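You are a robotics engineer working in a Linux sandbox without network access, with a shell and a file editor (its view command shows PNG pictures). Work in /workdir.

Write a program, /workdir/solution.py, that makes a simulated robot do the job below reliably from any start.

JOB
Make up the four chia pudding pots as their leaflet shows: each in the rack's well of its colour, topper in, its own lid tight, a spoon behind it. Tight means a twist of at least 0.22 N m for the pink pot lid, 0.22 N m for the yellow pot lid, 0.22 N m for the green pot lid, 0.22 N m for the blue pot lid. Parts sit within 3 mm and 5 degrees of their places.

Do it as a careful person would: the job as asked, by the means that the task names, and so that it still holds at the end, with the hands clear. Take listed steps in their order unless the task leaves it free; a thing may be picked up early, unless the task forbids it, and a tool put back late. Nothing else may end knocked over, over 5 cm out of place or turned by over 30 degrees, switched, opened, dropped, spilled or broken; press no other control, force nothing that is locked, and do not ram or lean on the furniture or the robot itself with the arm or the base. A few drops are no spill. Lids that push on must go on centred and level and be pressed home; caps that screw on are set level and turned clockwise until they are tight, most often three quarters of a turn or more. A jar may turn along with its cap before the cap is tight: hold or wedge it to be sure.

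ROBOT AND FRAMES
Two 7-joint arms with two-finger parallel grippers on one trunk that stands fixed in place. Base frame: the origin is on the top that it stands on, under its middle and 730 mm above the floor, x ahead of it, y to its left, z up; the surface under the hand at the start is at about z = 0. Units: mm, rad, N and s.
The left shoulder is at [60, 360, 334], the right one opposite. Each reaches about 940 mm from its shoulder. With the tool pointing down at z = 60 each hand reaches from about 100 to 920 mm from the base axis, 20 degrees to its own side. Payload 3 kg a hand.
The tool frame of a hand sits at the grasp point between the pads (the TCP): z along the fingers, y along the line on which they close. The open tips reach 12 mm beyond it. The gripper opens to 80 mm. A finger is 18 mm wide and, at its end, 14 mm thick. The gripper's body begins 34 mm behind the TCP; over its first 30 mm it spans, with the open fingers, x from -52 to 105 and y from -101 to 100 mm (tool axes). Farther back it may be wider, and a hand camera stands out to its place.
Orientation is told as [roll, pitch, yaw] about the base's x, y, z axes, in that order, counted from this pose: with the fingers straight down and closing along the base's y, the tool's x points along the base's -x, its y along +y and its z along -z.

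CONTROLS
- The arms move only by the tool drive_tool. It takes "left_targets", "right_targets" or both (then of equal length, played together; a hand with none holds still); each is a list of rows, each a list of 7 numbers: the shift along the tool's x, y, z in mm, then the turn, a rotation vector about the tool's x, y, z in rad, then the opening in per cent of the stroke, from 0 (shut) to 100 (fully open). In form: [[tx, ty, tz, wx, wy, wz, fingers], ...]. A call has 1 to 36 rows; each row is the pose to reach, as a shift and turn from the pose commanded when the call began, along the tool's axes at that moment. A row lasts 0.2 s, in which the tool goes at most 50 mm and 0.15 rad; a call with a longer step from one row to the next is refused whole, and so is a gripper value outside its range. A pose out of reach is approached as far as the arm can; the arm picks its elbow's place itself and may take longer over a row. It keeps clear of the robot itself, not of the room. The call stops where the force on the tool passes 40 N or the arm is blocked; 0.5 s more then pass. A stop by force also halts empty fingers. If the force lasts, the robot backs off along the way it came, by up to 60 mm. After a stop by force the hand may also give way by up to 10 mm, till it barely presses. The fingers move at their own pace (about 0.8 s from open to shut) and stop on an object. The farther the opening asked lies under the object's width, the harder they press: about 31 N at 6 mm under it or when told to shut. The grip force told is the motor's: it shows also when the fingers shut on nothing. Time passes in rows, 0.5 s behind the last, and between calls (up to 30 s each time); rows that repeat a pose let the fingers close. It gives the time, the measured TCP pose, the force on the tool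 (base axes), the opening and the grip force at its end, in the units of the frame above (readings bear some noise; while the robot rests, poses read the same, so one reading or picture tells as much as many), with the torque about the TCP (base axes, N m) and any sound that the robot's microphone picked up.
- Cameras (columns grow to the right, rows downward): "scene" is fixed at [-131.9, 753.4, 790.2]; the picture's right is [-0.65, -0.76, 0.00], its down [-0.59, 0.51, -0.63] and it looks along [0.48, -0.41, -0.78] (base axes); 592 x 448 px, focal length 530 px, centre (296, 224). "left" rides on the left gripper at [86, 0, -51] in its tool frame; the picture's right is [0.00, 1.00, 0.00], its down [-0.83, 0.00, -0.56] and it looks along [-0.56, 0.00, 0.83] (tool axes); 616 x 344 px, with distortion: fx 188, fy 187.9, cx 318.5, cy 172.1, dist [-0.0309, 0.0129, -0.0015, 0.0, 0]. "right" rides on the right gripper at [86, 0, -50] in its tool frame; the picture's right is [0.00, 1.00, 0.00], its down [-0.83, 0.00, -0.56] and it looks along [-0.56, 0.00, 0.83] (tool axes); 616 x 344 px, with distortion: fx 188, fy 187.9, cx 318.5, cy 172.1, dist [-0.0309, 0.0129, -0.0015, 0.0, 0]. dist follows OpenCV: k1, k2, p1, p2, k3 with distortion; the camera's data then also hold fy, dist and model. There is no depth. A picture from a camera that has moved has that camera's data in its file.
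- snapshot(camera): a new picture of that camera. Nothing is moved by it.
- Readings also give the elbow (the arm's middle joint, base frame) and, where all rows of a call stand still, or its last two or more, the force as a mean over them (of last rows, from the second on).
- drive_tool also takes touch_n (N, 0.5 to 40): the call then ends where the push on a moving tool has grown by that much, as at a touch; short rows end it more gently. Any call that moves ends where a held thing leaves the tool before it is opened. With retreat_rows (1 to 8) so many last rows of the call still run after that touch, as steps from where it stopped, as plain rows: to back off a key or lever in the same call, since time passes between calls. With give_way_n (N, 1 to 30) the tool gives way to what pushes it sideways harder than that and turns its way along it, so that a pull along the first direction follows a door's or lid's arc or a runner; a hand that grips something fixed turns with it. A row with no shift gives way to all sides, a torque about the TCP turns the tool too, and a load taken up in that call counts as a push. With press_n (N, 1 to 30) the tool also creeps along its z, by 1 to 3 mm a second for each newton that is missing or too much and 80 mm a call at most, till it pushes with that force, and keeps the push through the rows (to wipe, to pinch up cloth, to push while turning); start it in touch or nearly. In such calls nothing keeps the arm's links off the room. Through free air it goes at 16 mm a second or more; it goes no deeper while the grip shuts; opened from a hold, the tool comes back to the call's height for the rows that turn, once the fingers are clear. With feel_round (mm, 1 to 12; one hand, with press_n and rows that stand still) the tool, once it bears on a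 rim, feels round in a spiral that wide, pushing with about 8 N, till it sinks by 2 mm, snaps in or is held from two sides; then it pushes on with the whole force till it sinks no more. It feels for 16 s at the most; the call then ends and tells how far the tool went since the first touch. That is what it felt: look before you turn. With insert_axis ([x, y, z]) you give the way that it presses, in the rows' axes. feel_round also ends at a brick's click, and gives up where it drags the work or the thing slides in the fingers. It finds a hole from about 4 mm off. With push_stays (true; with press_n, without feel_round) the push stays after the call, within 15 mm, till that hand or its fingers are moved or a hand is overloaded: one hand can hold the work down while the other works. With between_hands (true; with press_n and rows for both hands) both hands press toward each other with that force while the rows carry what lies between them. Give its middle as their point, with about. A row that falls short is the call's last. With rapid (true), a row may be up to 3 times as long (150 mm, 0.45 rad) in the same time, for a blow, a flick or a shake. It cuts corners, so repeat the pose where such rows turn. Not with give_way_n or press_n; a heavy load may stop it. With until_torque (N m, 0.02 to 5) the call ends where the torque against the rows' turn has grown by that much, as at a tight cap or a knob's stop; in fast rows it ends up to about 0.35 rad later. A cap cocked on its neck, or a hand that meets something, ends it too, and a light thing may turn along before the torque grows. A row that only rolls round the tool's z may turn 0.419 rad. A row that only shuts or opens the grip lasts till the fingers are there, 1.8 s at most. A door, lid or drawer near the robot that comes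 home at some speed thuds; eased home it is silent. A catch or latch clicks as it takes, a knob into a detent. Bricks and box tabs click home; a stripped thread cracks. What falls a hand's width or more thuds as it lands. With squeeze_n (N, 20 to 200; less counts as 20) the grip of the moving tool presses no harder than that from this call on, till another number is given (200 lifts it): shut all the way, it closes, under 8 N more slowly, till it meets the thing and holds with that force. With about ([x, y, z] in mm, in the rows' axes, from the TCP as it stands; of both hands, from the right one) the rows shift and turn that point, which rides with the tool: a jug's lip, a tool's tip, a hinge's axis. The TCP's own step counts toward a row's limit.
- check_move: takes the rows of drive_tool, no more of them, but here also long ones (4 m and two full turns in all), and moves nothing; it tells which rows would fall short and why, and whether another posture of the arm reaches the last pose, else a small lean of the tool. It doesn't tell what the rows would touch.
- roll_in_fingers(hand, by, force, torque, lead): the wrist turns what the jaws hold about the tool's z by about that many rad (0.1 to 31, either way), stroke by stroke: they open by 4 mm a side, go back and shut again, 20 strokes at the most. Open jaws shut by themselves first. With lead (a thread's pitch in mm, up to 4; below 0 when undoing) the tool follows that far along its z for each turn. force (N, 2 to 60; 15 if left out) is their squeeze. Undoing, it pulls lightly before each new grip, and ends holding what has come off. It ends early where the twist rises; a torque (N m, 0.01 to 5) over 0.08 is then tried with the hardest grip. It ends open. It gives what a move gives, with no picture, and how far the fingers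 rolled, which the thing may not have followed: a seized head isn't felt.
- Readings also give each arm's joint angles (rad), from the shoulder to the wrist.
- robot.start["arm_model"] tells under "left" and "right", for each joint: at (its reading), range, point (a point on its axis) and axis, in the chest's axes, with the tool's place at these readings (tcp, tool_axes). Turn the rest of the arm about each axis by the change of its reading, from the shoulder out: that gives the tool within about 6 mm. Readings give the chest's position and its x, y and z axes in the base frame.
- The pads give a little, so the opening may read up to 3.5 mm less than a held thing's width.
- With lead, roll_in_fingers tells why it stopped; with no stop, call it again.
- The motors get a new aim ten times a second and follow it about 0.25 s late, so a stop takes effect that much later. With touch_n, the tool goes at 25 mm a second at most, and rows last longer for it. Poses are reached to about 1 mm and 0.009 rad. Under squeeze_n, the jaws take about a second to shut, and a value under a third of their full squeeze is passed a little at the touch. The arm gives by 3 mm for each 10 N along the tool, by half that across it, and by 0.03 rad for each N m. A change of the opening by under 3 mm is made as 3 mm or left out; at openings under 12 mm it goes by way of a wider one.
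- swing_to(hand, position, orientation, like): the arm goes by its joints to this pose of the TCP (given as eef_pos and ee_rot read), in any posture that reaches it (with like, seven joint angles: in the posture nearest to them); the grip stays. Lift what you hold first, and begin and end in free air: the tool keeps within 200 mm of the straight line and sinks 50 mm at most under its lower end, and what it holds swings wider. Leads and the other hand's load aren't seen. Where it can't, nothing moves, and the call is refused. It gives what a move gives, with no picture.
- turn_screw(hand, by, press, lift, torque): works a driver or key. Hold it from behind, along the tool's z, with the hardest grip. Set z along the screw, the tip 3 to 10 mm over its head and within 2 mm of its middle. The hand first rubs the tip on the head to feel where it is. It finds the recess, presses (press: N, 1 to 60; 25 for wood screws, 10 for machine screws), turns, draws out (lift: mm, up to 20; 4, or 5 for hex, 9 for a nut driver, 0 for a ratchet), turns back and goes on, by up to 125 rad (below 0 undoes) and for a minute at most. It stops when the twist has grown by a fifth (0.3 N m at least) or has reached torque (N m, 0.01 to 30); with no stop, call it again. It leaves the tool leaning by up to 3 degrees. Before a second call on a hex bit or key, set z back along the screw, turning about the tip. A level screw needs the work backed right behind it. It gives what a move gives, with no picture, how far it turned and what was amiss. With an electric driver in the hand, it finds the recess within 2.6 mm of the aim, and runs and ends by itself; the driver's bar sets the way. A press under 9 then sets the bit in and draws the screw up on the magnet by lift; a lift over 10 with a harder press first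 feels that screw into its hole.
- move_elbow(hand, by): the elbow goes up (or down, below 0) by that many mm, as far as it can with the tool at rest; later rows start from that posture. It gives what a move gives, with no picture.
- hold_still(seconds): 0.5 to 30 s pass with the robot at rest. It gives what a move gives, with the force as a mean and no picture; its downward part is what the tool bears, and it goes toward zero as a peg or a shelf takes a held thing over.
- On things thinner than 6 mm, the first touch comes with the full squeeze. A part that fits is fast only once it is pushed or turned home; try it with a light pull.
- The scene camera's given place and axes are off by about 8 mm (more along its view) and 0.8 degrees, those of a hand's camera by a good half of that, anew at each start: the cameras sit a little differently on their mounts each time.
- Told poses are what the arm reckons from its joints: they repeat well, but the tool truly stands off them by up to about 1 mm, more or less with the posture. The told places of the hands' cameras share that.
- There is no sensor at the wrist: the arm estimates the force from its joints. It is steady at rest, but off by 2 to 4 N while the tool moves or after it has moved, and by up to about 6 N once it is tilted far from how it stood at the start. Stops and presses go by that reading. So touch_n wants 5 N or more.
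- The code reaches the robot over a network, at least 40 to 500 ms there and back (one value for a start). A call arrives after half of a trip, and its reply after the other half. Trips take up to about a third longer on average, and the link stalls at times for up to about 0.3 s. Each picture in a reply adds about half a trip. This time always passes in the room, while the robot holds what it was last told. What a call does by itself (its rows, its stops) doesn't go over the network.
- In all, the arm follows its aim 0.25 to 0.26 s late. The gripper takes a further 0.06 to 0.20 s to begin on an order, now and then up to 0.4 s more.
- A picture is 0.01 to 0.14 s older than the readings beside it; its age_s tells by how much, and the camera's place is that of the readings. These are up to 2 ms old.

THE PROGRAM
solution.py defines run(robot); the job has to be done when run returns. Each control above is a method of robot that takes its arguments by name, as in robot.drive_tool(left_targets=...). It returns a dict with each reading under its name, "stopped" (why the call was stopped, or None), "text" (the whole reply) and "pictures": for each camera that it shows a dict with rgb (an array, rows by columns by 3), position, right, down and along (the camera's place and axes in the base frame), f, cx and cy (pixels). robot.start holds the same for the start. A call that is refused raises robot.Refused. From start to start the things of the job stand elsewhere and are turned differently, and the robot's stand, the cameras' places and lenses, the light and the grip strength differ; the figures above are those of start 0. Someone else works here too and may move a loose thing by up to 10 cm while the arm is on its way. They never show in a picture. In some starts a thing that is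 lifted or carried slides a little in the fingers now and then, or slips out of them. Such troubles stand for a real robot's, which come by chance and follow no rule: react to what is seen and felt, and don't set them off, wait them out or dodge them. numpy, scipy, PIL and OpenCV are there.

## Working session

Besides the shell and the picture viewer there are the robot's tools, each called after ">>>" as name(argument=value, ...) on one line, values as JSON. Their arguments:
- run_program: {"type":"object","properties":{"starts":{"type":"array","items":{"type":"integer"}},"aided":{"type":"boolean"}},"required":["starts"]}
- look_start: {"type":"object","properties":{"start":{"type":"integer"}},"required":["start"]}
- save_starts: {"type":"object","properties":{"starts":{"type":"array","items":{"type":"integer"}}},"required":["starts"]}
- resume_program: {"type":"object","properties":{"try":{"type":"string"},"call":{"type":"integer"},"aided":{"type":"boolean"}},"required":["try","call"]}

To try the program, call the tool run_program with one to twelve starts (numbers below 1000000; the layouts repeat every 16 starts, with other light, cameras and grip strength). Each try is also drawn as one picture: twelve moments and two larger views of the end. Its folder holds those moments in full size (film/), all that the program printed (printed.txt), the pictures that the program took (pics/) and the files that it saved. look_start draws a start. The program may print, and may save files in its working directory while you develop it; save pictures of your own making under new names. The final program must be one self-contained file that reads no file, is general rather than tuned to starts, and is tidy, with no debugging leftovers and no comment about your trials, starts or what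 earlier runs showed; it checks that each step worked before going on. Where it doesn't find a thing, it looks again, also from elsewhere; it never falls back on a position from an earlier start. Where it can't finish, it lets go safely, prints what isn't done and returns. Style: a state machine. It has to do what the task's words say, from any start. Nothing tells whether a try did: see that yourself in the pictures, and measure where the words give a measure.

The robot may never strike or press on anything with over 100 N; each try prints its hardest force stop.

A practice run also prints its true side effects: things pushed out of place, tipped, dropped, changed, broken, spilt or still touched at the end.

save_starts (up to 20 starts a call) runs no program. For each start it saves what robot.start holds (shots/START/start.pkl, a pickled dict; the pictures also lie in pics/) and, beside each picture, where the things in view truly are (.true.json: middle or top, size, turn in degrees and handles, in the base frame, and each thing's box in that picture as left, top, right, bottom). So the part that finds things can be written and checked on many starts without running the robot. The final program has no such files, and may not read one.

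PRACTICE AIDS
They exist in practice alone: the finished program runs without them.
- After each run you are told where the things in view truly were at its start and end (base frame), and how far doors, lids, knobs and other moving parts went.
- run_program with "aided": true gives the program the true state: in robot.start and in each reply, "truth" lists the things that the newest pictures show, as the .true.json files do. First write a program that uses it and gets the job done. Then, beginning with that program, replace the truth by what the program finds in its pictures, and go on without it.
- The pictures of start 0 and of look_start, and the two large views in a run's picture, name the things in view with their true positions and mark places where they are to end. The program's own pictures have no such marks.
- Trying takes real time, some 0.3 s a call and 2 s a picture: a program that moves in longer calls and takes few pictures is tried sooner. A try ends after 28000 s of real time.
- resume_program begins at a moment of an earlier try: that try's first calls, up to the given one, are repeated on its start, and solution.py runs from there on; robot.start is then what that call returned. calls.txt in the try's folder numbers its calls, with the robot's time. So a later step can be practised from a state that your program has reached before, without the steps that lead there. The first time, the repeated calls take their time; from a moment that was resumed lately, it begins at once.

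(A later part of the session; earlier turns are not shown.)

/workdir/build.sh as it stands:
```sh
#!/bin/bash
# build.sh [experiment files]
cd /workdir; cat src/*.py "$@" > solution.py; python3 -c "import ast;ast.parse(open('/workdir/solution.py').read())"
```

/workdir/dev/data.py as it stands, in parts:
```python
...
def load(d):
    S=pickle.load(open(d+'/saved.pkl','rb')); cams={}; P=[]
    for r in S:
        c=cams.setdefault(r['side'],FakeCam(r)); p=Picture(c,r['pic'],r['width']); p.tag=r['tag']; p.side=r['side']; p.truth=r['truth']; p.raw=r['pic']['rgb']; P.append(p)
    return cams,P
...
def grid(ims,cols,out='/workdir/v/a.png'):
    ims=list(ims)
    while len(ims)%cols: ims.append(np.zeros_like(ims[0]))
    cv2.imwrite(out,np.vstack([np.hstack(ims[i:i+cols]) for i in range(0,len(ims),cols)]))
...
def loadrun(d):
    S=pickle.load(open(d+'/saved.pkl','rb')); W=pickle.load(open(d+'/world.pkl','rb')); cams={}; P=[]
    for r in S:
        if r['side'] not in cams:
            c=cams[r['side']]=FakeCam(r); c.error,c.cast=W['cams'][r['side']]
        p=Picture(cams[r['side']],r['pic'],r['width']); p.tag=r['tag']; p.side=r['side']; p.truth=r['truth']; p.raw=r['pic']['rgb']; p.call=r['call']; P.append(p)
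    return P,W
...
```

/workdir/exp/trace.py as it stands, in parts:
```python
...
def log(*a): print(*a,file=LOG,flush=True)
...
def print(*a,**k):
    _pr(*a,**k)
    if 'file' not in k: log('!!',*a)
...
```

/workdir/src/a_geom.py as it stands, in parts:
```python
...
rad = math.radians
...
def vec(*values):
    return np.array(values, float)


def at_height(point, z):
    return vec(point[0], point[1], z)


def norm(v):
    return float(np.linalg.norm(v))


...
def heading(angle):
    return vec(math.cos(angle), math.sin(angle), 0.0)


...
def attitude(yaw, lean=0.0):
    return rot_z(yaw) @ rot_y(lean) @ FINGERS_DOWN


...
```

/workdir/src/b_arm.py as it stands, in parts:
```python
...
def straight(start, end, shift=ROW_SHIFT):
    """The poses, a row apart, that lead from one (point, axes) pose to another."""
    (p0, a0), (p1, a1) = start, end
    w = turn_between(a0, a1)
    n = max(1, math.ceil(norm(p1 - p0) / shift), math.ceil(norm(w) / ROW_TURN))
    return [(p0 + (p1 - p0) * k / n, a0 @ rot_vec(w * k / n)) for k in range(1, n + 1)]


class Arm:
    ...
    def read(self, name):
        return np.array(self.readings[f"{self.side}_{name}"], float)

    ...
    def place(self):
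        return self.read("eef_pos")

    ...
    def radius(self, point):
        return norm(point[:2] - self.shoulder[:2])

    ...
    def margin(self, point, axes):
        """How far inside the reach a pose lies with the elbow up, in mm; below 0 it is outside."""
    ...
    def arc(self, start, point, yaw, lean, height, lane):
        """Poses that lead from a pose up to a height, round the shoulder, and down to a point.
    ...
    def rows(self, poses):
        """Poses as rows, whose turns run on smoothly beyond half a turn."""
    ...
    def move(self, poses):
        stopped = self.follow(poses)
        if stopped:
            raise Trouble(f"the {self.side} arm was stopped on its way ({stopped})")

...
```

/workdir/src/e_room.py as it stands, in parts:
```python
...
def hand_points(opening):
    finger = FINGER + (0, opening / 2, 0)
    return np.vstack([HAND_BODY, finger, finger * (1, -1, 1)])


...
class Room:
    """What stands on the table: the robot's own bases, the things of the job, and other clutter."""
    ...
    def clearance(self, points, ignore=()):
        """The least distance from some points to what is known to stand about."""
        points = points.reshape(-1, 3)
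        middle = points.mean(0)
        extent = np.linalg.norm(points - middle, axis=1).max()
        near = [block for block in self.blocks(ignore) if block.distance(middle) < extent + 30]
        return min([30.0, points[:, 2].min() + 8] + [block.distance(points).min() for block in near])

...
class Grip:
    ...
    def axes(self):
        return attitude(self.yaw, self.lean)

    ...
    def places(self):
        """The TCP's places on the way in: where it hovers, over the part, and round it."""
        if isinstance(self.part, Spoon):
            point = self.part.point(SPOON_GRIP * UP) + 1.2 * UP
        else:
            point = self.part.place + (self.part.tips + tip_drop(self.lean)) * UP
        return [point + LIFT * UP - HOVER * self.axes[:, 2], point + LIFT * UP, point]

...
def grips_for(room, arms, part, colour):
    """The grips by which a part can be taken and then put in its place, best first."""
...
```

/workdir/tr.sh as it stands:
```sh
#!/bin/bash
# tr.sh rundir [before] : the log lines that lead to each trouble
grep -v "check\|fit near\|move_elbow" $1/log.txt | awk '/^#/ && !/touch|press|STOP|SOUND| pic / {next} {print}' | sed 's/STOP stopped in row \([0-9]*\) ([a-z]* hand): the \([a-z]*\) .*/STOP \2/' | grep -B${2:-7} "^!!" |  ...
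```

>>> run_program(starts=[1004,1006,1009,1010,1011,1012,1013,1014])

```text
start 1004: the program ran to its end; ended at 1371 s after 663 calls; force stops 0; side effects: none; picture: runs/036_start1004/film.png
truly, at the start (base frame, mm): white pot rack middle [336.0, 51.0, 20.0], turned -90.0 degrees; pink pudding pot middle [381.0, -257.0, 39.0], turned -86.0 degrees; strawberry topper middle [133.0, -224.0, 13.0], turned -61.0 degrees; bamboo spoon middle [471.0, 119.0, 20.0], turned 90.0 degrees; yellow pudding pot middle [483.0, 253.0, 39.0], turned -95.0 degrees; granola topper middle [184.0, 194.0, 13.0], turned -105.0 degrees; bamboo spoon middle [471.0, 73.0, 20.0], turned 90.0 degrees; green pudding pot middle [347.0, 352.0, 39.0], turned -102.0 degrees; strawberry topper middle [329.0, 271.0, 13.0], turned -79.0 degrees; bamboo spoon middle [471.0, 27.0, 20.0], turned 90.0 degrees; blue pudding pot middle [462.0, -135.0, 39.0], turned -97.0 degrees; granola topper middle [319.0, -165.0, 13.0], turned -95.0 degrees; bamboo spoon middle [471.0, -19.0, 20.0], turned 90.0 degrees; pink pot lid middle [193.0, 352.0, 14.0], turned -54.0 degrees; yellow pot lid middle [206.0, -96.0, 14.0], turned 174.0 degrees; green pot lid middle [504.0, -256.0, 14.0], turned -96.0 degrees
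truly, at the end (base frame, mm): white pot rack middle [335.0, 57.0, 20.0], turned -91.0 degrees; pink pudding pot middle [323.0, 186.0, 45.0], turned 140.0 degrees; strawberry topper middle [318.0, 16.0, 84.0], turned -140.0 degrees; bamboo spoon middle [376.0, 100.0, 66.0], turned 89.0 degrees; yellow pudding pot middle [321.0, 101.0, 45.0], turned -115.0 degrees; granola topper middle [317.0, -72.0, 84.0], turned -100.0 degrees; bamboo spoon middle [378.0, 186.0, 66.0], turned 89.0 degrees; green pudding pot middle [319.0, 15.0, 45.0], turned 20.0 degrees; strawberry topper middle [323.0, 186.0, 84.0], turned 118.0 degrees; bamboo spoon middle [374.0, 13.0, 66.0], turned 89.0 degrees; blue pudding pot middle [318.0, -72.0, 45.0], turned -152.0 degrees; granola topper middle [321.0, 102.0, 84.0], turned 166.0 degrees; bamboo spoon middle [375.0, -74.0, 66.0], turned 89.0 degrees; pink pot lid middle [323.0, 186.0, 86.0], turned -174.0 degrees; yellow pot lid middle [321.0, 101.0, 86.0], turned 7.0 degrees; green pot lid middle [319.0, 15.0, 86.0], turned 67.0 degrees
All four pots are made up.

start 1006: the program ran to its end; ended at 2317 s after 1043 calls; force stops 0; side effects: none; picture: runs/036_start1006/film.png
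truly, at the start (base frame, mm): white pot rack middle [323.0, 350.0, 20.0], turned -90.0 degrees; pink pudding pot middle [331.0, 32.0, 39.0], turned -91.0 degrees; strawberry topper middle [149.0, 45.0, 13.0], turned -81.0 degrees; bamboo spoon middle [456.0, 421.0, 20.0], turned 91.0 degrees; yellow pudding pot middle [464.0, 571.0, 39.0], turned -64.0 degrees; granola topper middle [180.0, 489.0, 13.0], turned -67.0 degrees; bamboo spoon middle [457.0, 375.0, 20.0], turned 91.0 degrees; green pudding pot middle [368.0, 661.0, 39.0], turned -68.0 degrees; strawberry topper middle [209.0, 572.0, 13.0], turned -88.0 degrees; bamboo spoon middle [458.0, 329.0, 20.0], turned 91.0 degrees; blue pudding pot middle [457.0, 195.0, 39.0], turned -102.0 degrees; granola topper middle [330.0, 110.0, 13.0], turned -73.0 degrees; bamboo spoon middle [458.0, 283.0, 20.0], turned 91.0 degrees; pink pot lid middle [141.0, 664.0, 14.0], turned -64.0 degrees; yellow pot lid middle [137.0, 177.0, 14.0], turned -104.0 degrees; green pot lid middle [524.0, 76.0, 14.0], turned -30.0 degrees
truly, at the end (base frame, mm): white pot rack middle [330.0, 347.0, 20.0], turned -90.0 degrees; pink pudding pot middle [314.0, 477.0, 45.0], turned 172.0 degrees; strawberry topper middle [315.0, 477.0, 84.0], turned -77.0 degrees; bamboo spoon middle [370.0, 390.0, 66.0], turned 90.0 degrees; yellow pudding pot middle [315.0, 390.0, 45.0], turned -79.0 degrees; granola topper middle [316.0, 218.0, 84.0], turned 72.0 degrees; bamboo spoon middle [370.0, 476.0, 66.0], turned 90.0 degrees; green pudding pot middle [315.0, 305.0, 45.0], turned 23.0 degrees; strawberry topper middle [314.0, 305.0, 84.0], turned 53.0 degrees; bamboo spoon middle [371.0, 305.0, 66.0], turned 91.0 degrees; blue pudding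 pot middle [316.0, 219.0, 45.0], turned 69.0 degrees; granola topper middle [316.0, 391.0, 84.0], turned -31.0 degrees; bamboo spoon middle [371.0, 219.0, 66.0], turned 90.0 degrees; pink pot lid middle [314.0, 477.0, 86.0], turned 105.0 degrees; yellow pot lid middle [315.0, 390.0, 86.0], turned -109.0 degrees; green pot lid middle [315.0, 305.0, 86.0], turned 144.0 degrees
yellow pot in its well: the fingers closed to 0 mm instead of on the yellow pot
green pot in its well: the part has not been found
yellow pot in its well: the fingers met something beside the yellow pot
green pot in its well: the part has not been found
green pot in its well: the part has not been found
yellow lid tight: the yellow lid has not come down tight
All four pots are made up.

start 1009: the program ran to its end; ended at 1397 s after 651 calls; force stops 0; side effects: none; picture: runs/036_start1009/film.png
truly, at the start (base frame, mm): white pot rack middle [334.0, 148.0, 20.0], turned -90.0 degrees; pink pudding pot middle [390.0, -167.0, 39.0], turned -106.0 degrees; bamboo spoon middle [466.0, 183.0, 20.0], turned 89.0 degrees; yellow pudding pot middle [449.0, 326.0, 39.0], turned -119.0 degrees; granola topper middle [195.0, 371.0, 13.0], turned -103.0 degrees; bamboo spoon middle [465.0, 137.0, 20.0], turned 89.0 degrees; green pudding pot middle [377.0, 461.0, 39.0], turned -89.0 degrees; strawberry topper middle [227.0, 295.0, 13.0], turned -85.0 degrees; bamboo spoon middle [464.0, 91.0, 20.0], turned 89.0 degrees; blue pudding pot middle [478.0, -68.0, 39.0], turned -109.0 degrees; granola topper middle [347.0, -84.0, 13.0], turned -163.0 degrees; bamboo spoon middle [463.0, 45.0, 20.0], turned 89.0 degrees; pink pot lid middle [198.0, 465.0, 14.0], turned -78.0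 degrees; yellow pot lid middle [240.0, -107.0, 14.0], turned -66.0 degrees; green pot lid middle [470.0, -173.0, 14.0], turned 0.0 degrees; blue pot lid middle [554.0, 466.0, 14.0], turned -102.0 degrees
truly, at the end (base frame, mm): white pot rack middle [341.0, 148.0, 20.0], turned -91.0 degrees; pink pudding pot middle [329.0, 277.0, 45.0], turned 74.0 degrees; strawberry topper middle [329.0, 278.0, 84.0], turned 131.0 degrees; bamboo spoon middle [384.0, 276.0, 66.0], turned 88.0 degrees; yellow pudding pot middle [327.0, 190.0, 45.0], turned 125.0 degrees; granola topper middle [324.0, 19.0, 84.0], turned 144.0 degrees; bamboo spoon middle [382.0, 189.0, 66.0], turned 89.0 degrees; green pudding pot middle [325.0, 105.0, 45.0], turned 146.0 degrees; strawberry topper middle [325.0, 105.0, 84.0], turned -50.0 degrees; bamboo spoon middle [380.0, 103.0, 66.0], turned 89.0 degrees; blue pudding pot middle [324.0, 19.0, 45.0], turned 138.0 degrees; granola topper middle [327.0, 191.0, 84.0], turned 132.0 degrees; bamboo spoon middle [378.0, 17.0, 66.0], turned 89.0 degrees; pink pot lid middle [329.0, 277.0, 86.0], turned 14.0 degrees; yellow pot lid middle [327.0, 190.0, 86.0], turned 42.0 degrees; green pot lid middle [325.0, 105.0, 86.0], turned -112.0 degrees
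All four pots are made up.

start 1010: the program ran to its end; ended at 1758 s after 1017 calls; force stops 0; side effects: none; picture: runs/036_start1010/film.png
truly, at the start (base frame, mm): white pot rack middle [272.0, 51.0, 20.0], turned -89.0 degrees; pink pudding pot middle [300.0, -273.0, 39.0], turned -83.0 degrees; strawberry topper middle [81.0, -221.0, 13.0], turned -115.0 degrees; bamboo spoon middle [421.0, 119.0, 20.0], turned 90.0 degrees; yellow pudding pot middle [399.0, 185.0, 39.0], turned -94.0 degrees; granola topper middle [50.0, 153.0, 13.0], turned -94.0 degrees; bamboo spoon middle [421.0, 73.0, 20.0], turned 90.0 degrees; green pudding pot middle [270.0, 363.0, 39.0], turned -152.0 degrees; strawberry topper middle [151.0, 137.0, 13.0], turned -80.0 degrees; bamboo spoon middle [421.0, 27.0, 20.0], turned 90.0 degrees; blue pudding pot middle [436.0, -142.0, 39.0], turned -96.0 degrees; granola topper middle [345.0, -196.0, 13.0], turned -92.0 degrees; bamboo spoon middle [421.0, -19.0, 20.0], turned 90.0 degrees; pink pot lid middle [161.0, 250.0, 14.0], turned -168.0 degrees; yellow pot lid middle [199.0, -205.0, 14.0], turned -123.0 degrees; green pot lid middle [458.0, -279.0, 14.0], turned -88.0 degrees
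truly, at the end (base frame, mm): white pot rack middle [274.0, 47.0, 20.0], turned -90.0 degrees; pink pudding pot middle [260.0, 175.0, 45.0], turned -155.0 degrees; strawberry topper middle [258.0, 4.0, 84.0], turned 135.0 degrees; bamboo spoon middle [314.0, 90.0, 66.0], turned 90.0 degrees; yellow pudding pot middle [260.0, 90.0, 45.0], turned -162.0 degrees; granola topper middle [259.0, 90.0, 84.0], turned 178.0 degrees; bamboo spoon middle [313.0, -82.0, 66.0], turned 90.0 degrees; green pudding pot middle [259.0, 4.0, 45.0], turned 39.0 degrees; strawberry topper middle [259.0, 175.0, 84.0], turned -91.0 degrees; bamboo spoon middle [421.0, 27.0, 20.0], turned 90.0 degrees; blue pudding pot middle [258.0, -83.0, 45.0], turned 157.0 degrees; granola topper middle [258.0, -82.0, 84.0], turned 110.0 degrees; bamboo spoon middle [314.0, 3.0, 66.0], turned 89.0 degrees; pink pot lid middle [161.0, 250.0, 14.0], turned -168.0 degrees; yellow pot lid middle [260.0, 90.0, 86.0], turned 14.0 degrees; green pot lid middle [259.0, 4.0, 86.0], turned 96.0 degrees
topper in the yellow pot: the fingers met something beside the granola topper
pink lid on: no hand can take it
pink lid on: no hand can take it
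pink lid on: no hand can take it
pink lid on: no hand can take it
pink lid on: no hand can take it
Not done: pink lid on; pink lid tight; spoon behind the pink pot; spoon facing the pink pot

start 1011: the program ran to its end; ended at 1781 s after 962 calls; force stops 0; side effects: none; picture: runs/036_start1011/film.png
truly, at the start (base frame, mm): white pot rack middle [323.0, 150.0, 20.0], turned -90.0 degrees; pink pudding pot middle [320.0, -150.0, 39.0], turned -79.0 degrees; strawberry topper middle [115.0, -89.0, 13.0], turned -64.0 degrees; bamboo spoon middle [457.0, 176.0, 20.0], turned 89.0 degrees; yellow pudding pot middle [478.0, 306.0, 39.0], turned -102.0 degrees; granola topper middle [164.0, 242.0, 13.0], turned -110.0 degrees; bamboo spoon middle [457.0, 130.0, 20.0], turned 89.0 degrees; green pudding pot middle [326.0, 476.0, 39.0], turned 101.0 degrees; strawberry topper middle [201.0, 332.0, 13.0], turned -74.0 degrees; bamboo spoon middle [456.0, 84.0, 20.0], turned 89.0 degrees; blue pudding pot middle [460.0, -54.0, 39.0], turned -94.0 degrees; granola topper middle [384.0, -67.0, 13.0], turned -101.0 degrees; bamboo spoon middle [456.0, 38.0, 20.0], turned 89.0 degrees; pink pot lid middle [193.0, 431.0, 14.0], turned -27.0 degrees; yellow pot lid middle [230.0, -91.0, 14.0], turned -54.0 degrees; green pot lid middle [514.0, -184.0, 14.0], turned -111.0 degrees
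truly, at the end (base frame, mm): white pot rack middle [323.0, 144.0, 20.0], turned -89.0 degrees; pink pudding pot middle [307.0, 273.0, 45.0], turned -171.0 degrees; strawberry topper middle [307.0, 273.0, 84.0], turned 131.0 degrees; bamboo spoon middle [364.0, 16.0, 66.0], turned 91.0 degrees; yellow pudding pot middle [308.0, 187.0, 45.0], turned 175.0 degrees; granola topper middle [310.0, 14.0, 84.0], turned -127.0 degrees; bamboo spoon middle [457.0, 130.0, 20.0], turned 89.0 degrees; green pudding pot middle [308.0, 101.0, 45.0], turned 31.0 degrees; strawberry topper middle [201.0, 332.0, 13.0], turned -74.0 degrees; bamboo spoon middle [363.0, 188.0, 66.0], turned 91.0 degrees; blue pudding pot middle [310.0, 14.0, 45.0], turned 179.0 degrees; granola topper middle [308.0, 187.0, 84.0], turned -114.0 degrees; bamboo spoon middle [362.0, 273.0, 66.0], turned 91.0 degrees; pink pot lid middle [307.0, 273.0, 86.0], turned 41.0 degrees; yellow pot lid middle [308.0, 187.0, 86.0], turned 106.0 degrees; green pot lid middle [514.0, -184.0, 14.0], turned -111.0 degrees
pink pot in its well: the fingers met something beside the pink pot
topper in the green pot: no hand can take it
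topper in the green pot: no hand can take it
topper in the green pot: the right arm cannot go on
topper in the green pot: the left arm cannot go on
topper in the green pot: the right arm cannot go on
Not done: topper in the green pot; green lid on; green lid tight; spoon behind the green pot; spoon facing the green pot

start 1012: the program ran to its end; ended at 1625 s after 861 calls; force stops 0; side effects: none; picture: runs/036_start1012/film.png
truly, at the start (base frame, mm): white pot rack middle [323.0, 350.0, 20.0], turned -90.0 degrees; pink pudding pot middle [392.0, 34.0, 39.0], turned -29.0 degrees; bamboo spoon middle [460.0, 412.0, 20.0], turned 92.0 degrees; yellow pudding pot middle [484.0, 493.0, 39.0], turned -86.0 degrees; granola topper middle [128.0, 526.0, 13.0], turned -92.0 degrees; bamboo spoon middle [461.0, 366.0, 20.0], turned 92.0 degrees; green pudding pot middle [341.0, 666.0, 39.0], turned -91.0 degrees; strawberry topper middle [363.0, 590.0, 13.0], turned -66.0 degrees; bamboo spoon middle [463.0, 320.0, 20.0], turned 92.0 degrees; blue pudding pot middle [444.0, 184.0, 39.0], turned -60.0 degrees; granola topper middle [353.0, 135.0, 13.0], turned -93.0 degrees; bamboo spoon middle [464.0, 274.0, 20.0], turned 92.0 degrees; pink pot lid middle [152.0, 626.0, 14.0], turned -82.0 degrees; yellow pot lid middle [185.0, 243.0, 14.0], turned -100.0 degrees; green pot lid middle [499.0, 51.0, 14.0], turned -70.0 degrees; blue pot lid middle [548.0, 645.0, 14.0], turned -94.0 degrees
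truly, at the end (base frame, mm): white pot rack middle [322.0, 352.0, 20.0], turned -91.0 degrees; pink pudding pot middle [309.0, 482.0, 45.0], turned 76.0 degrees; strawberry topper middle [307.0, 309.0, 84.0], turned 94.0 degrees; bamboo spoon middle [364.0, 480.0, 66.0], turned 90.0 degrees; yellow pudding pot middle [307.0, 396.0, 45.0], turned -58.0 degrees; granola topper middle [306.0, 224.0, 84.0], turned -176.0 degrees; bamboo spoon middle [363.0, 395.0, 66.0], turned 90.0 degrees; green pudding pot middle [307.0, 310.0, 45.0], turned 68.0 degrees; strawberry topper middle [309.0, 482.0, 84.0], turned -130.0 degrees; bamboo spoon middle [361.0, 222.0, 66.0], turned 89.0 degrees; blue pudding pot middle [305.0, 224.0, 45.0], turned -103.0 degrees; granola topper middle [308.0, 395.0, 84.0], turned -165.0 degrees; bamboo spoon middle [362.0, 308.0, 66.0], turned 90.0 degrees; pink pot lid middle [309.0, 482.0, 86.0], turned 97.0 degrees; yellow pot lid middle [307.0, 396.0, 86.0], turned 71.0 degrees; green pot lid middle [307.0, 310.0, 86.0], turned 121.0 degrees
blue lid tight: the blue lid has not come down tight
All four pots are made up.

start 1013: the program ran to its end; ended at 1453 s after 706 calls; force stops 0; side effects: none; picture: runs/036_start1013/film.png
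truly, at the start (base frame, mm): white pot rack middle [323.0, 50.0, 20.0], turned -90.0 degrees; pink pudding pot middle [360.0, -259.0, 39.0], turned -105.0 degrees; strawberry topper middle [154.0, -242.0, 13.0], turned -107.0 degrees; bamboo spoon middle [467.0, 124.0, 20.0], turned 83.0 degrees; yellow pudding pot middle [494.0, 216.0, 39.0], turned -113.0 degrees; granola topper middle [186.0, 226.0, 13.0], turned -123.0 degrees; bamboo spoon middle [461.0, 79.0, 20.0], turned 83.0 degrees; green pudding pot middle [347.0, 357.0, 39.0], turned -94.0 degrees; strawberry topper middle [325.0, 285.0, 13.0], turned -90.0 degrees; bamboo spoon middle [456.0, 33.0, 20.0], turned 83.0 degrees; blue pudding pot middle [424.0, -115.0, 39.0], turned -67.0 degrees; granola topper middle [330.0, -174.0, 13.0], turned -86.0 degrees; bamboo spoon middle [450.0, -13.0, 20.0], turned 83.0 degrees; pink pot lid middle [233.0, 368.0, 14.0], turned -80.0 degrees; yellow pot lid middle [219.0, -96.0, 14.0], turned -97.0 degrees; green pot lid middle [552.0, -267.0, 14.0], turned -115.0 degrees
truly, at the end (base frame, mm): white pot rack middle [323.0, 50.0, 20.0], turned -90.0 degrees; pink pudding pot middle [308.0, 179.0, 45.0], turned -179.0 degrees; strawberry topper middle [308.0, 8.0, 84.0], turned 177.0 degrees; bamboo spoon middle [364.0, -78.0, 66.0], turned 91.0 degrees; yellow pudding pot middle [308.0, 94.0, 45.0], turned 131.0 degrees; granola topper middle [309.0, -80.0, 84.0], turned 171.0 degrees; bamboo spoon middle [364.0, 7.0, 66.0], turned 90.0 degrees; green pudding pot middle [308.0, 8.0, 45.0], turned 152.0 degrees; strawberry topper middle [309.0, 180.0, 84.0], turned -169.0 degrees; bamboo spoon middle [364.0, 94.0, 66.0], turned 90.0 degrees; blue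 pudding pot middle [309.0, -80.0, 45.0], turned -128.0 degrees; granola topper middle [308.0, 95.0, 84.0], turned -138.0 degrees; bamboo spoon middle [363.0, 179.0, 66.0], turned 90.0 degrees; pink pot lid middle [308.0, 179.0, 86.0], turned 43.0 degrees; yellow pot lid middle [308.0, 94.0, 86.0], turned 127.0 degrees; green pot lid middle [308.0, 8.0, 86.0], turned -177.0 degrees
pink pot in its well: the fingers met something beside the pink pot
All four pots are made up.

start 1014: the program ran to its end; ended at 2162 s after 1010 calls; force stops 0; side effects: none; picture: runs/036_start1014/film.png
truly, at the start (base frame, mm): white pot rack middle [314.0, 152.0, 20.0], turned -91.0 degrees; pink pudding pot middle [346.0, -153.0, 39.0], turned -79.0 degrees; strawberry topper middle [169.0, -140.0, 13.0], turned 91.0 degrees; bamboo spoon middle [473.0, 204.0, 20.0], turned 88.0 degrees; yellow pudding pot middle [491.0, 304.0, 39.0], turned -74.0 degrees; granola topper middle [181.0, 267.0, 13.0], turned -94.0 degrees; bamboo spoon middle [471.0, 158.0, 20.0], turned 88.0 degrees; green pudding pot middle [393.0, 454.0, 39.0], turned -62.0 degrees; strawberry topper middle [313.0, 403.0, 13.0], turned -90.0 degrees; bamboo spoon middle [469.0, 112.0, 20.0], turned 88.0 degrees; blue pudding pot middle [501.0, -45.0, 39.0], turned -92.0 degrees; granola topper middle [330.0, -73.0, 13.0], turned -92.0 degrees; bamboo spoon middle [467.0, 66.0, 20.0], turned 88.0 degrees; pink pot lid middle [212.0, 469.0, 14.0], turned -92.0 degrees; yellow pot lid middle [164.0, -46.0, 14.0], turned -73.0 degrees; green pot lid middle [477.0, -152.0, 14.0], turned -85.0 degrees
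truly, at the end (base frame, mm): white pot rack middle [315.0, 153.0, 20.0], turned -92.0 degrees; pink pudding pot middle [304.0, 283.0, 45.0], turned -161.0 degrees; strawberry topper middle [299.0, 112.0, 84.0], turned 22.0 degrees; bamboo spoon middle [473.0, 204.0, 20.0], turned 88.0 degrees; yellow pudding pot middle [302.0, 198.0, 45.0], turned 34.0 degrees; granola topper middle [181.0, 267.0, 13.0], turned -94.0 degrees; bamboo spoon middle [357.0, 196.0, 66.0], turned 88.0 degrees; green pudding pot middle [299.0, 111.0, 45.0], turned 170.0 degrees; strawberry topper middle [305.0, 284.0, 84.0], turned 153.0 degrees; bamboo spoon middle [354.0, 109.0, 66.0], turned 88.0 degrees; blue pudding pot middle [295.0, 25.0, 45.0], turned -143.0 degrees; granola topper middle [301.0, 198.0, 84.0], turned -103.0 degrees; bamboo spoon middle [359.0, 281.0, 66.0], turned 88.0 degrees; pink pot lid middle [304.0, 283.0, 86.0], turned 3.0 degrees; yellow pot lid middle [302.0, 198.0, 86.0], turned 49.0 degrees; green pot lid middle [299.0, 111.0, 86.0], turned 149.0 degrees
pink pot in its well: the fingers met something beside the pink pot
topper in the blue pot: the fingers met something beside the granola topper
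topper in the blue pot: the fingers met something beside the granola topper
topper in the blue pot: the fingers met something beside the granola topper
topper in the blue pot: the fingers met something beside the granola topper
topper in the blue pot: the fingers met something beside the granola topper
pink lid on: the rack is not where it was
Not done: topper in the blue pot; blue lid on; blue lid tight; spoon behind the blue pot; spoon facing the blue pot
```

```bash
cd /workdir && echo 1014; W=150 ./tr.sh runs/036_start1014 4 | grep -v "^--\|== fetch" | head -50; echo 1011;  W=150 ./tr.sh runs/036_start1011 4 | grep -v "^--\|== fetch\|STATE\|fit [a-z]* \(lid\|topper\)"| head -30
```

```text
1014
#52 pic 10
   fit pink pot [ 345.3 -154.     0. ] d [0.3 0.  0. ] tilt 0.0 sup 0.78 n 50
#54 r16 t144 [ 344.9 -154.3   94.9] [60.1 40.1] F [ 0.1 -0.3  2.2] Mz 0.03 w72.0 touch_n=10
#55 r8 t147 [ 345.5 -153.8   76. ] [59.7 39.5] F [-0.1 -2.   2.7] Mz -0.11 w72.0 touch_n=7.0 STOP force
!! pink pot in its well: the fingers met something beside the pink pot
#271 pic 42
   fit granola topper [180.5 267.4   0. ] d [-1.8 -0.3  0. ] tilt 0.0 sup 1.00 n 72
#273 l16 t599 [179.7 266.8  58.4] [-20.  40.] F [0.5 1.7 1.2] Mz 0.28 w69.9 touch_n=10
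#274 l8 t601 [180.3 267.4  39.4] [-20.1  39.9] F [-0.2  1.   0.6] Mz 0.23 w69.9 touch_n=7.0 STOP force
!! topper in the blue pot: the fingers met something beside the granola topper
#351 pic 49
   fit granola topper [180.6 267.2   0. ] d [-1.5 -0.6  0. ] tilt 0.0 sup 1.00 n 72
#353 l16 t734 [180.3 267.   59. ] [-20.2  40.1] F [ 0.6  1.6 -0.2] Mz 0.31 w69.9 touch_n=10
#354 l8 t736 [181.  267.1  39.9] [-19.9  39.8] F [-0.1  2.6  0.2] Mz 0.40 w69.9 touch_n=7.0 STOP force
!! topper in the blue pot: the fingers met something beside the granola topper
#439 pic 56
   fit granola topper [180.6 267.3   0. ] d [-1.4 -0.5  0. ] tilt 0.0 sup 1.00 n 72
#441 l16 t885 [181.  267.9  58.5] [-20.  40.] F [0.2 2.4 1.2] Mz 0.29 w69.9 touch_n=10
#442 l8 t887 [181.2 267.4  39.5] [-20.   39.8] F [-0.9  1.7  1.7] Mz 0.25 w69.9 touch_n=7.0 STOP force
!! topper in the blue pot: the fingers met something beside the granola topper
#520 pic 62
   fit granola topper [180.5 267.2   0. ] d [-2.4 -0.2  0. ] tilt 0.0 sup 1.00 n 72
#522 l16 t1033 [180.5 267.8  58.9] [-20.1  40.1] F [-0.2  2.4  1.8] Mz 0.32 w69.9 touch_n=10
#523 l8 t1035 [180.8 267.   39.2] [-20.2  39.9] F [-1.3  1.1  2.2] Mz 0.17 w69.9 touch_n=7.0 STOP force
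!! topper in the blue pot: the fingers met something beside the granola topper
#608 pic 69
   fit granola topper [180.4 267.4   0. ] d [-1.8 -0.2  0. ] tilt 0.0 sup 1.00 n 72
#610 l16 t1189 [179.6 267.5  58.3] [-20.  40.] F [0.7 3.  2.2] Mz 0.48 w69.9 touch_n=10
#611 l8 t1192 [180.3 267.2  39.1] [-20.   39.8] F [-0.4  1.9  2. ] Mz 0.22 w69.9 touch_n=7.0 STOP force
!! topper in the blue pot: the fingers met something beside the granola topper
   measure_load [-11.2   0.6  18.3] lean 32.7
   fit rack [312.4 153.2   0.1] d [-1.   1.   0.1] tilt 0.0 sup 0.43 n 33
   fit rack [312.6 153.2   0. ] d [1.2 1.  0. ] tilt 0.0 sup 0.42 n 34
   fit rack [220.7 171.    0. ] d [ 1.3 -1.3  0. ] tilt 0.0 sup 0.05 n 32
!! pink lid on: the rack is not where it was
   fit spoon [358.4 281.9  18.1] d [-0.1  0.6 -3.9] tilt 1.0 sup 0.62 n 175
   fit spoon [357.6 282.   35.2] d [-0.9  0.8  5.2] tilt 2.2 sup 0.57 n 160
   look_at [359.5 281.5   7. ] tilt 1.6 sup 0.70
== finish spoon facing the green pot
!! Not done: topper in the blue pot; blue lid on; blue lid tight; spoon behind the blue pot; spoon facing the blue pot
1011
#51 pic 10
   fit pink pot [ 320.4 -148.9    0. ] d [0.3 1.7 0. ] tilt 0.0 sup 0.77 n 49
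#53 r16 t127 [ 320.5 -148.9   95.6] [119.8  40.1] F [2.  0.4 1.6] Mz -0.22 w72.1 touch_n=10
#54 r8 t128 [ 320.2 -148.7   91.6] [119.8  40.1] F [ 2.3 -0.7  2.1] Mz -0.14 w72.1 touch_n=7.0 STOP force
!! pink pot in its well: the fingers met something beside the pink pot
   look_at [307.3 192.4  71.2] tilt 0.2 sup 0.85
!! topper in the green pot: no hand can take it
   look_at [308.   21.1  70.9] tilt 0.2 sup 0.94
!! topper in the green pot: no hand can take it
#397 pic 54
#399 r16 t725 [200.9 331.8  58.9] [ 0.  40.3] F [1.7 0.2 1.5] Mz 0.01 w70.0 touch_n=10
#400 r8 t726 [201.  331.5  52.8] [ 0.  40.3] F [ 0.5 -0.4  2.2] Mz 0.01 w70.0 touch_n=7.0
!! topper in the green pot: the right arm cannot go on
#478 pic 63
#480 l16 t849 [200.7 332.   58.5] [ 0.  40.1] F [2.4 1.9 0.1] Mz 0.11 w70.0 touch_n=10
#481 l8 t850 [200.2 331.4  53.1] [ 0.  40.2] F [0.6 0.6 1.2] Mz 0.00 w70.0 touch_n=7.0
!! topper in the green pot: the left arm cannot go on
#577 pic 72
#579 r16 t994 [201.8 331.2  58.6] [-0.2 39.9] F [ 1.2 -0.9  1.2] Mz -0.11 w70.0 touch_n=10
#580 r8 t995 [201.9 331.   51.8] [-0.2 39.9] F [0.1 0.  0.9] Mz 0.01 w70.0 touch_n=7.0
!! topper in the green pot: the right arm cannot go on
   fit spoon [362.  273.1  25.3] d [ 0.8 -0.8  3.3] tilt 0.6 sup 0.61 n 173
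   fit spoon [361.8 272.   35.7] d [ 0.7 -1.9  5.7] tilt 0.9 sup 0.59 n 167
   look_at [363.4 273.1   8.1] tilt 1.7 sup 0.62
== finish spoon facing the blue pot
!! Not done: topper in the green pot; green lid on; green lid tight; spoon behind the green pot; spoon facing the green pot
```

```bash
cd /workdir && grep "^#274 \|^#55 " runs/036_start1014/log.txt; grep "^#399\|^#400\|^#401\|^#39[0-8]" runs/036_start1011/log.txt | cut -c1-330; grep -h "approach" runs/036*/log.txt | awk '{print $NF}' | sort -n | uniq -c | awk '{printf "%s:%s ",$2,$1}'; python3 - <<'E'
import os
exec(open('/workdir/dev/data.py').read())
ims=[]
for d,i in (('036_start1014',42),('036_start1014',10),('036_start1011',54),('036_start1011',10)):
    P,W=loadrun('runs/'+d); ims.append((255*(P[i].raw[::-1,::-1,::-1]/255.)**.75).astype(np.uint8))
grid(ims,2)
E
```

```text
#55 r8 t147 [ 345.5 -153.8   76. ] [59.7 39.5] F [-0.1 -2.   2.7] Mz -0.11 w72.0 touch_n=7.0 STOP stopped in row 6 (right hand): the force on the tool changed by as much as was asked; the commanded pose now lies on the row's line, as far along as the tool got
#274 l8 t601 [180.3 267.4  39.4] [-20.1  39.9] F [-0.2  1.   0.6] Mz 0.23 w69.9 touch_n=7.0 STOP stopped in row 6 (left hand): the force on the tool changed by as much as was asked; the commanded pose now lies on the row's line, as far along as the tool got
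#390 r36 t712 [427.9 190.4 309.2] [-8.4 34.6] F [ 1.  -0.9  0.7] Mz -0.27 w80.1
#391 r17 t716 [244.5 331.6 108.7] [-0. 40.] F [-0.1  0.1 -0.5] Mz -0.14 w80.1
#392 move_elbow t717 [0.915, 1.04, 0.389, 1.145, 0.312, 1.3, 1.038] [224.7, -94.0, 427.9] None
#393 check right hand would fall short: row 3 (row 3: the arm would meet the robot's body; short by 23.0 mm and 0.0 rad; another posture of the arm reaches the last pose)
#394 check right hand would fall short: row 3 (row 3: the arm would meet the robot's body; short by 23.0 mm and 0.0 rad; another posture of the arm reaches the last pose)
#395 check right hand would fall short: row 3 (row 3: the arm would meet the robot's body; short by 23.0 mm and 0.0 rad; another posture of the arm reaches the last pose)
#397 pic 54
#398 r2 t721 [244.2 332.1 109.2] [ 0.  39.9] F [ 0.9  0.6 -1. ] Mz 0.04 w70.0
#399 r16 t725 [200.9 331.8  58.9] [ 0.  40.3] F [1.7 0.2 1.5] Mz 0.01 w70.0 touch_n=10
#400 r8 t726 [201.  331.5  52.8] [ 0.  40.3] F [ 0.5 -0.4  2.2] Mz 0.01 w70.0 touch_n=7.0
#401 r2 t728 [201.  331.5  52.8] [ 0.  40.3] F [ 0.5 -0.4  2.1] Mz -0.01 w70.0
0:27 8:18 16:11 24:10 32:12 36:29 40:18 48:10 
```

View /workdir/v/a.png

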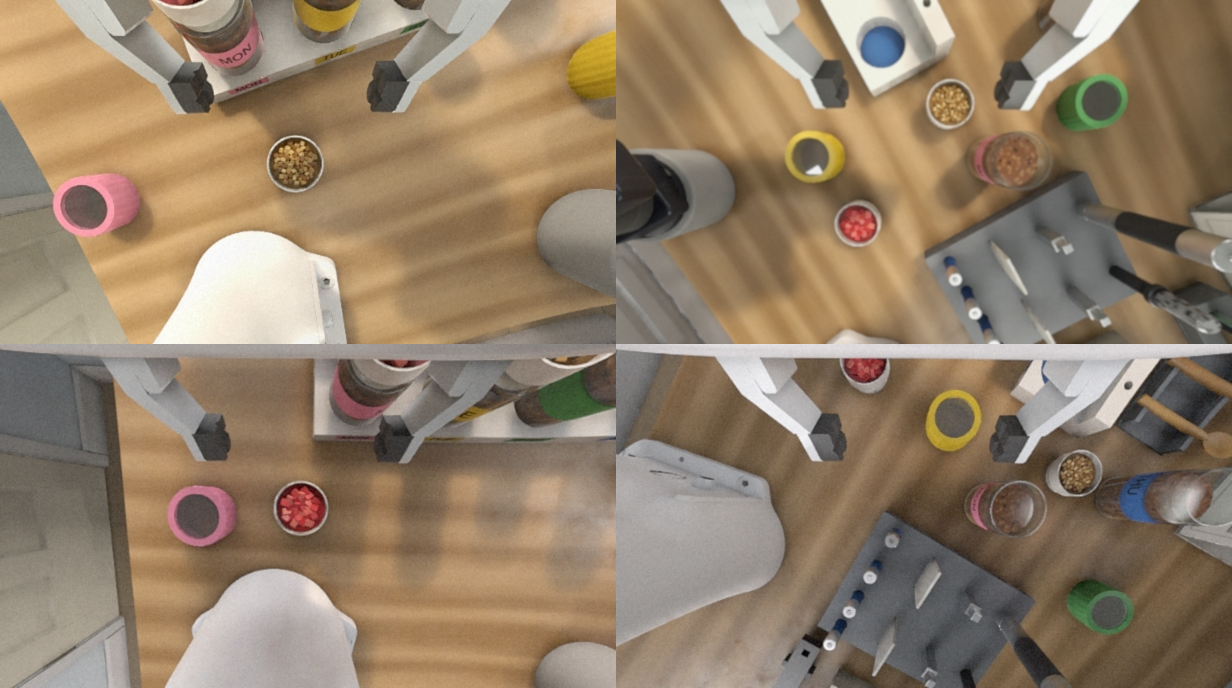

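```bash
cd /workdir && cat >> dev/data.py <<'E'
class Dummy:
    Refused=KeyError
def loadjob(d,call=None):
    import io,zlib,base64
    S=pickle.load(open(d+'/states.pkl','rb')); k=max(c for c in S if call is None or c<=call)
    class Un(pickle.Unpickler):
        def persistent_load(s,i): return Dummy if i=='ROBOT' else KeyError if i=='REFUSED' else eval(i)
    job=Un(io.BytesIO(zlib.decompress(base64.b85decode(S[k])))).load(); job.room.clutter=job.room.clutter.astype(float)
    return job
E
cat > dev/t_grips.py <<'E'
exec(open('/workdir/dev/data.py').read())
job=loadjob('runs/'+sys.argv[1],int(sys.argv[2])); job.room.barred=[]; job.room.bases=Room(job.arms.values()).bases; x,y=map(float,sys.argv[3:5])
part=min(job.room.parts,key=lambda p:norm(p.place-vec(x,y,0))); print(part.name,part.place.round())
for g in grips_for(job.room,job.arms.values(),part,sys.argv[5])[:18]:
    cl=job.room.clearance(np.array(g.places())[:,None]+hand_points(g.opening)@g.axes.T,[part])
    print(g.arm.side,'cost %.0f yaw %.0f lean %.0f free %.0f margin %.0f'%(g.cost,math.degrees(g.yaw),math.degrees(g.lean),cl,min(g.arm.margin(p,g.axes) for p in g.places())))
E
python3 dev/t_grips.py 036_start1011 380 201 332 green; python3 dev/t_grips.py 036_start1010 2000 161 250 pink;  for s in 1011 1010; do awk '/== fetch/{n=0; delete A} /check .* short/{s=$0; sub(/^#[0-9]* check /,"",s); gsub(/row [0-9]*[:,]? ?/,"",s); gsub(/short by.*rad/,"",s); A[substr(s,1,130)]++} /no hand can take/{for(k in A) print A[k],k; exit}' runs/036_start$s/log.txt; echo; done
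```

```text
strawberry topper [202. 332.   0.]
right cost 32 yaw 0 lean 32 free 10 margin 42
right cost 50 yaw 320 lean 24 free 8 margin 16
left cost 57 yaw 0 lean 40 free 2 margin 9
right cost 60 yaw 330 lean 32 free 3 margin 43
right cost 60 yaw 190 lean 0 free 16 margin 79
right cost 61 yaw 0 lean 40 free 2 margin 27
right cost 62 yaw 180 lean 0 free 11 margin 79
right cost 69 yaw 320 lean 32 free 2 margin 30
right cost 69 yaw 350 lean 24 free 2 margin 60
right cost 70 yaw 30 lean 8 free 6 margin 60
right cost 71 yaw 20 lean 16 free 4 margin 44
right cost 93 yaw 210 lean 8 free 5 margin 95
pink lid [162. 251.   0.]
right cost 40 yaw 350 lean 32 free 9 margin 75
right cost 40 yaw 350 lean 24 free 13 margin 66
right cost 52 yaw 330 lean 24 free 6 margin 38
right cost 54 yaw 0 lean 16 free 13 margin 71
right cost 70 yaw 0 lean 8 free 12 margin 61
right cost 74 yaw 10 lean 24 free 3 margin 92
right cost 78 yaw 90 lean 0 free 13 margin 134
right cost 80 yaw 170 lean 0 free 13 margin 134
right cost 88 yaw 100 lean 8 free 12 margin 137
right cost 91 yaw 180 lean 0 free 7 margin 134
right cost 117 yaw 120 lean 8 free 3 margin 141
1 right hand would fall short: 25, 26, 27, 28 (the arm would meet the other arm;  about the base axes
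1 right hand would fall short: 25, 26, 27, 28 (the arm would meet the other arm;  about the base a
2 right hand would fall short: 26, 27, 28, 29 (the arm would meet the other arm;  about the base a
1 right hand would fall short: 24, 25, 26 (the arm would meet the other arm;  about the base axes)
1 right hand would fall short: 30 (the arm would meet the other arm;  about the base axes)
2 right hand would fall short: 28, 29, 30, 31 (the arm would meet the other arm;  about the base ax
1 right hand would fall short: 29, 30, 31, 32 (the arm would meet the other arm;  about the base a
1 right hand would fall short: 23, 24, 25 (the arm would meet the other arm;  about the base axes)
2 right hand would fall short: 30, 31, 32 (the arm would meet the other arm;  about the base axes)
1 right hand would fall short: 25, 26, 27, 28 (the arm would meet the other arm;  about the base
2 right hand would fall short: 24, 25, 26, 27, 28 (the arm would meet the other arm;  about the b
1 right hand would fall short: 27, 28, 29 (the arm would meet the other arm;  about the base axes)
12 right hand would fall short: (the arm would meet the robot's body;  about the base axes)
1 right hand would fall short: 32, 33, 34, 35 (the arm would meet the other arm;  about the base a
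1 right hand would fall short: 25 (the arm would meet the other arm;  about the base axes)
3 right hand would fall short: 24, 25 (the arm would meet the other arm;  about the base axes)
1 right hand would fall short: 26, 27, 28 (the arm would meet the other arm;  about the base axes)
2 right hand would fall short: 33, 34, 35 (the arm would meet the other arm;  about the base axes)

1 right hand would fall short: 25, 26, 27, 28 (the arm would meet the other arm;  about the base axes
2 right hand would fall short: 22, 23, 24, 25 (the arm would meet the other arm;  about the base
1 right hand would fall short: 27, 28, 29, 30 (the arm would meet the other arm;  about the base axes)
1 right hand would fall short: 27, 28, 29, 30, 31 (the arm would meet the other arm;  about the base ax
1 right hand would fall short: 24, 25, 26 (the arm would meet the other arm;  about the base axes)
1 right hand would fall short: 22, 23, 24, 25 (the arm would meet the other arm;  about the base a
2 right hand would fall short: 26, 27, 28, 29 (the arm would meet the other arm;  about the base a
1 right hand would fall short: 30, 31, 32, 33 (the arm would meet the other arm;  about the base axes)
1 right hand would fall short: 21, 22, 23, 24, 25 (the arm would meet the other arm;  about the base a
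2 right hand would fall short: 22, 23, 24, 25 (the arm would meet the other arm;  about the base ax
2 right hand would fall short: 23, 24, 25 (the arm would meet the other arm;  about the base axes)
3 right hand would fall short: 31, 32, 33 (the arm would meet the other arm;  about the base axes)
2 right hand would fall short: 34, 35 (the arm would meet the other arm;  about the base axes)
2 right hand would fall short: 26, 27, 28, 29 (the arm would meet the other arm;  about the base axes
10 right hand would fall short: (the arm would meet the robot's body;  about the base axes)
1 right hand would fall short: 21, 22, 23, 24, 25 (the arm would meet the other arm;  about the base 
1 right hand would fall short: 22, 23, 24, 25 (the arm would meet the other arm;  about the base axes
1 right hand would fall short: 24, 25, 26, 27 (the arm would meet the other arm;  about the base axes
1 right hand would fall short: 21, 22, 23, 24, 25 (the arm would meet the other arm;  about the bas
1 right hand would fall short: 24, 25 (the arm would meet the other arm;  about the base axes)
2 right hand would fall short: 28, 29 (the arm would meet the other arm;  about the base axes)
2 right hand would fall short: 33, 34, 35 (the arm would meet the other arm;  about the base axes)
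2 right hand would fall short: 21, 22, 23, 24, 25 (the arm would meet the other arm;  about the base
1 right hand would fall short: 26, 27, 28, 29 (the arm would meet the other arm;  about the base axe
```

```bash
cd /workdir && cat > exp/park.py <<'E'
def experiment(job):
    L,R=job.arms['left'],job.arms['right']
    def line(arm,*poses): arm.move(list(poses))
    line(R,(vec(480,100,345),attitude(0.6)))
    pts=[(201,332),(161,250),(181,267),(193,352),(195,430),(150,200),(60,200)]
    for bearing,r,z in [(60,320,400),(90,320,400),(60,300,650),(30,300,650),(0,300,650),(-30,300,650),(90,300,650),(130,300,650),(160,300,650)]:
        p=at_height(L.shoulder+r*heading(rad(bearing)),z)
        up,ac,dn=L.arc(L.pose,p,rad(bearing),0,400,None)
        try: L.move(up+ac+dn)
        except Trouble as t: print(bearing,t); continue
        row=[]
        for x,y in pts:
            s=''
            for yaw,lean in [(180,0),(135,0),(90,0),(45,8),(0,16),(0,24)]:
                ax=attitude(rad(yaw),rad(lean)); over=vec(x,y,150)
                poses=straight(R.pose,(vec(x+120,y-40,200),ax),60)[::2]+[(vec(x+120,y-40,200),ax),(over,ax),(vec(x,y,80),ax),(vec(x,y,20),ax)]
                t=R.robot.check_move(**R.rows(poses))['text']
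                s+='+' if 'fall short' not in t else 'a' if 'other arm' in t else 'b' if 'body' in t else '-'
            row.append(s)
        print(bearing,r,z,' '.join(row),np.round(L.read('joint angles'),1))
E
./build.sh exp/trace.py exp/park.py
```

```text
(no output)
```

>>> run_program(starts=[1011])

```text
start 1011: the program ran to its end; ended at 85 s after 388 calls; force stops 0; side effects: none; picture: runs/037_start1011/film.png
truly, at the start (base frame, mm): white pot rack middle [323.0, 150.0, 20.0], turned -90.0 degrees; pink pudding pot middle [320.0, -150.0, 39.0], turned -79.0 degrees; strawberry topper middle [115.0, -89.0, 13.0], turned -64.0 degrees; bamboo spoon middle [457.0, 176.0, 20.0], turned 89.0 degrees; yellow pudding pot middle [478.0, 306.0, 39.0], turned -102.0 degrees; granola topper middle [164.0, 242.0, 13.0], turned -110.0 degrees; bamboo spoon middle [457.0, 130.0, 20.0], turned 89.0 degrees; green pudding pot middle [326.0, 476.0, 39.0], turned 101.0 degrees; strawberry topper middle [201.0, 332.0, 13.0], turned -74.0 degrees; bamboo spoon middle [456.0, 84.0, 20.0], turned 89.0 degrees; blue pudding pot middle [460.0, -54.0, 39.0], turned -94.0 degrees; granola topper middle [384.0, -67.0, 13.0], turned -101.0 degrees; bamboo spoon middle [456.0, 38.0, 20.0], turned 89.0 degrees; pink pot lid middle [193.0, 431.0, 14.0], turned -27.0 degrees; yellow pot lid middle [230.0, -91.0, 14.0], turned -54.0 degrees; green pot lid middle [514.0, -184.0, 14.0], turned -111.0 degrees
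truly, at the end (base frame, mm): white pot rack middle [323.0, 150.0, 20.0], turned -90.0 degrees; pink pudding pot middle [320.0, -150.0, 39.0], turned -79.0 degrees; strawberry topper middle [115.0, -89.0, 13.0], turned -64.0 degrees; bamboo spoon middle [457.0, 176.0, 20.0], turned 89.0 degrees; yellow pudding pot middle [478.0, 306.0, 39.0], turned -102.0 degrees; granola topper middle [164.0, 242.0, 13.0], turned -110.0 degrees; bamboo spoon middle [457.0, 130.0, 20.0], turned 89.0 degrees; green pudding pot middle [326.0, 476.0, 39.0], turned 101.0 degrees; strawberry topper middle [201.0, 332.0, 13.0], turned -74.0 degrees; bamboo spoon middle [456.0, 84.0, 20.0], turned 89.0 degrees; blue pudding pot middle [460.0, -54.0, 39.0], turned -94.0 degrees; granola topper middle [384.0, -67.0, 13.0], turned -101.0 degrees; bamboo spoon middle [456.0, 38.0, 20.0], turned 89.0 degrees; pink pot lid middle [193.0, 431.0, 14.0], turned -27.0 degrees; yellow pot lid middle [230.0, -91.0, 14.0], turned -54.0 degrees; green pot lid middle [514.0, -184.0, 14.0], turned -111.0 degrees
60 320 400 aaaaab aaaabb aaaabb aaaaaa aaa--- aaaa++ aaaaaa [-0.6 -0.8 -0.3  2.6 -0.2  1.4  0.2]
90 320 400 aaaaab aaaaab aaaabb aaaaaa aaa--- aaaa++ aaaaaa [-1.  -0.9 -0.5  2.6 -0.4  1.4  0.4]
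60 300 650 aaaaab aaaabb aaaabb aaaaaa aaa--- aaaa++ aaaaaa [-0.7 -0.6 -0.2  1.8 -0.1  2.   0.2]
30 300 650 aaaaab aaaabb aaaabb aaaaaa aaa--- aaaa++ aaaaaa [-0.5 -0.6 -0.   1.8 -0.   1.9  0. ]
0 300 650 aaaaab aaaabb aaaabb aaaaaa aaa--- aaab++ aaaaaa [-0.2 -0.6  0.1  1.8  0.1  1.9 -0.1]
-30 300 650 aaaaab aaaabb bbbabb aaaaaa aaa--- b++b++ aaaaaa [-0.1 -0.7  0.3  1.8  0.2  2.  -0.3]
90 300 650 aaaaab aaaaab aaaabb aaaaaa aaa--- aaaa++ aaaaaa [-0.8 -0.7 -0.4  1.8 -0.2  2.   0.3]
130 300 650 aaaaab aaaaab aaaabb aaaaaa aaa--- aaaa++ aaaaaa [-1.1 -0.8 -0.5  1.8 -0.4  2.1  0.6]
160 300 650 aaaaab aaaaab aaaaab aaaaaa aaa--- b++a++ aaaaaa [-1.4 -0.9 -0.5  1.8 -0.5  2.2  0.7]
```

```bash
cd /workdir && cat > exp/near.py <<'E'
def experiment(job):
    L,R=job.arms['left'],job.arms['right']
    R.move([(vec(400,-300,345),attitude(0))])
    L.move([(vec(350,330,200),attitude(0,rad(30)))])
    for x,y in [(193,352),(161,250),(230,340)]:
        print((x,y),'bearing %.0f r %.0f'%(math.degrees(L.bearing(vec(x,y,0))),L.radius(vec(x,y,0))))
        for lean in (-20,0,16,32,48,60):
            s=''
            for sw in range(-180,180,20):
                p=vec(x,y,22); ax=attitude(L.bearing(p)+rad(sw),rad(lean))
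                t=L.robot.check_move(**L.rows([(p,ax)]))['text']
                s+='+' if 'fall short' not in t else 'p' if 'another posture of the arm reaches' in t else 'l' if 'lean' in t else 'b' if 'body' in t else '-'
                if sw==0 and lean==0: log(t)
            print('%4d'%lean,s)
E
./build.sh exp/trace.py exp/near.py
```

```text
(no output)
```

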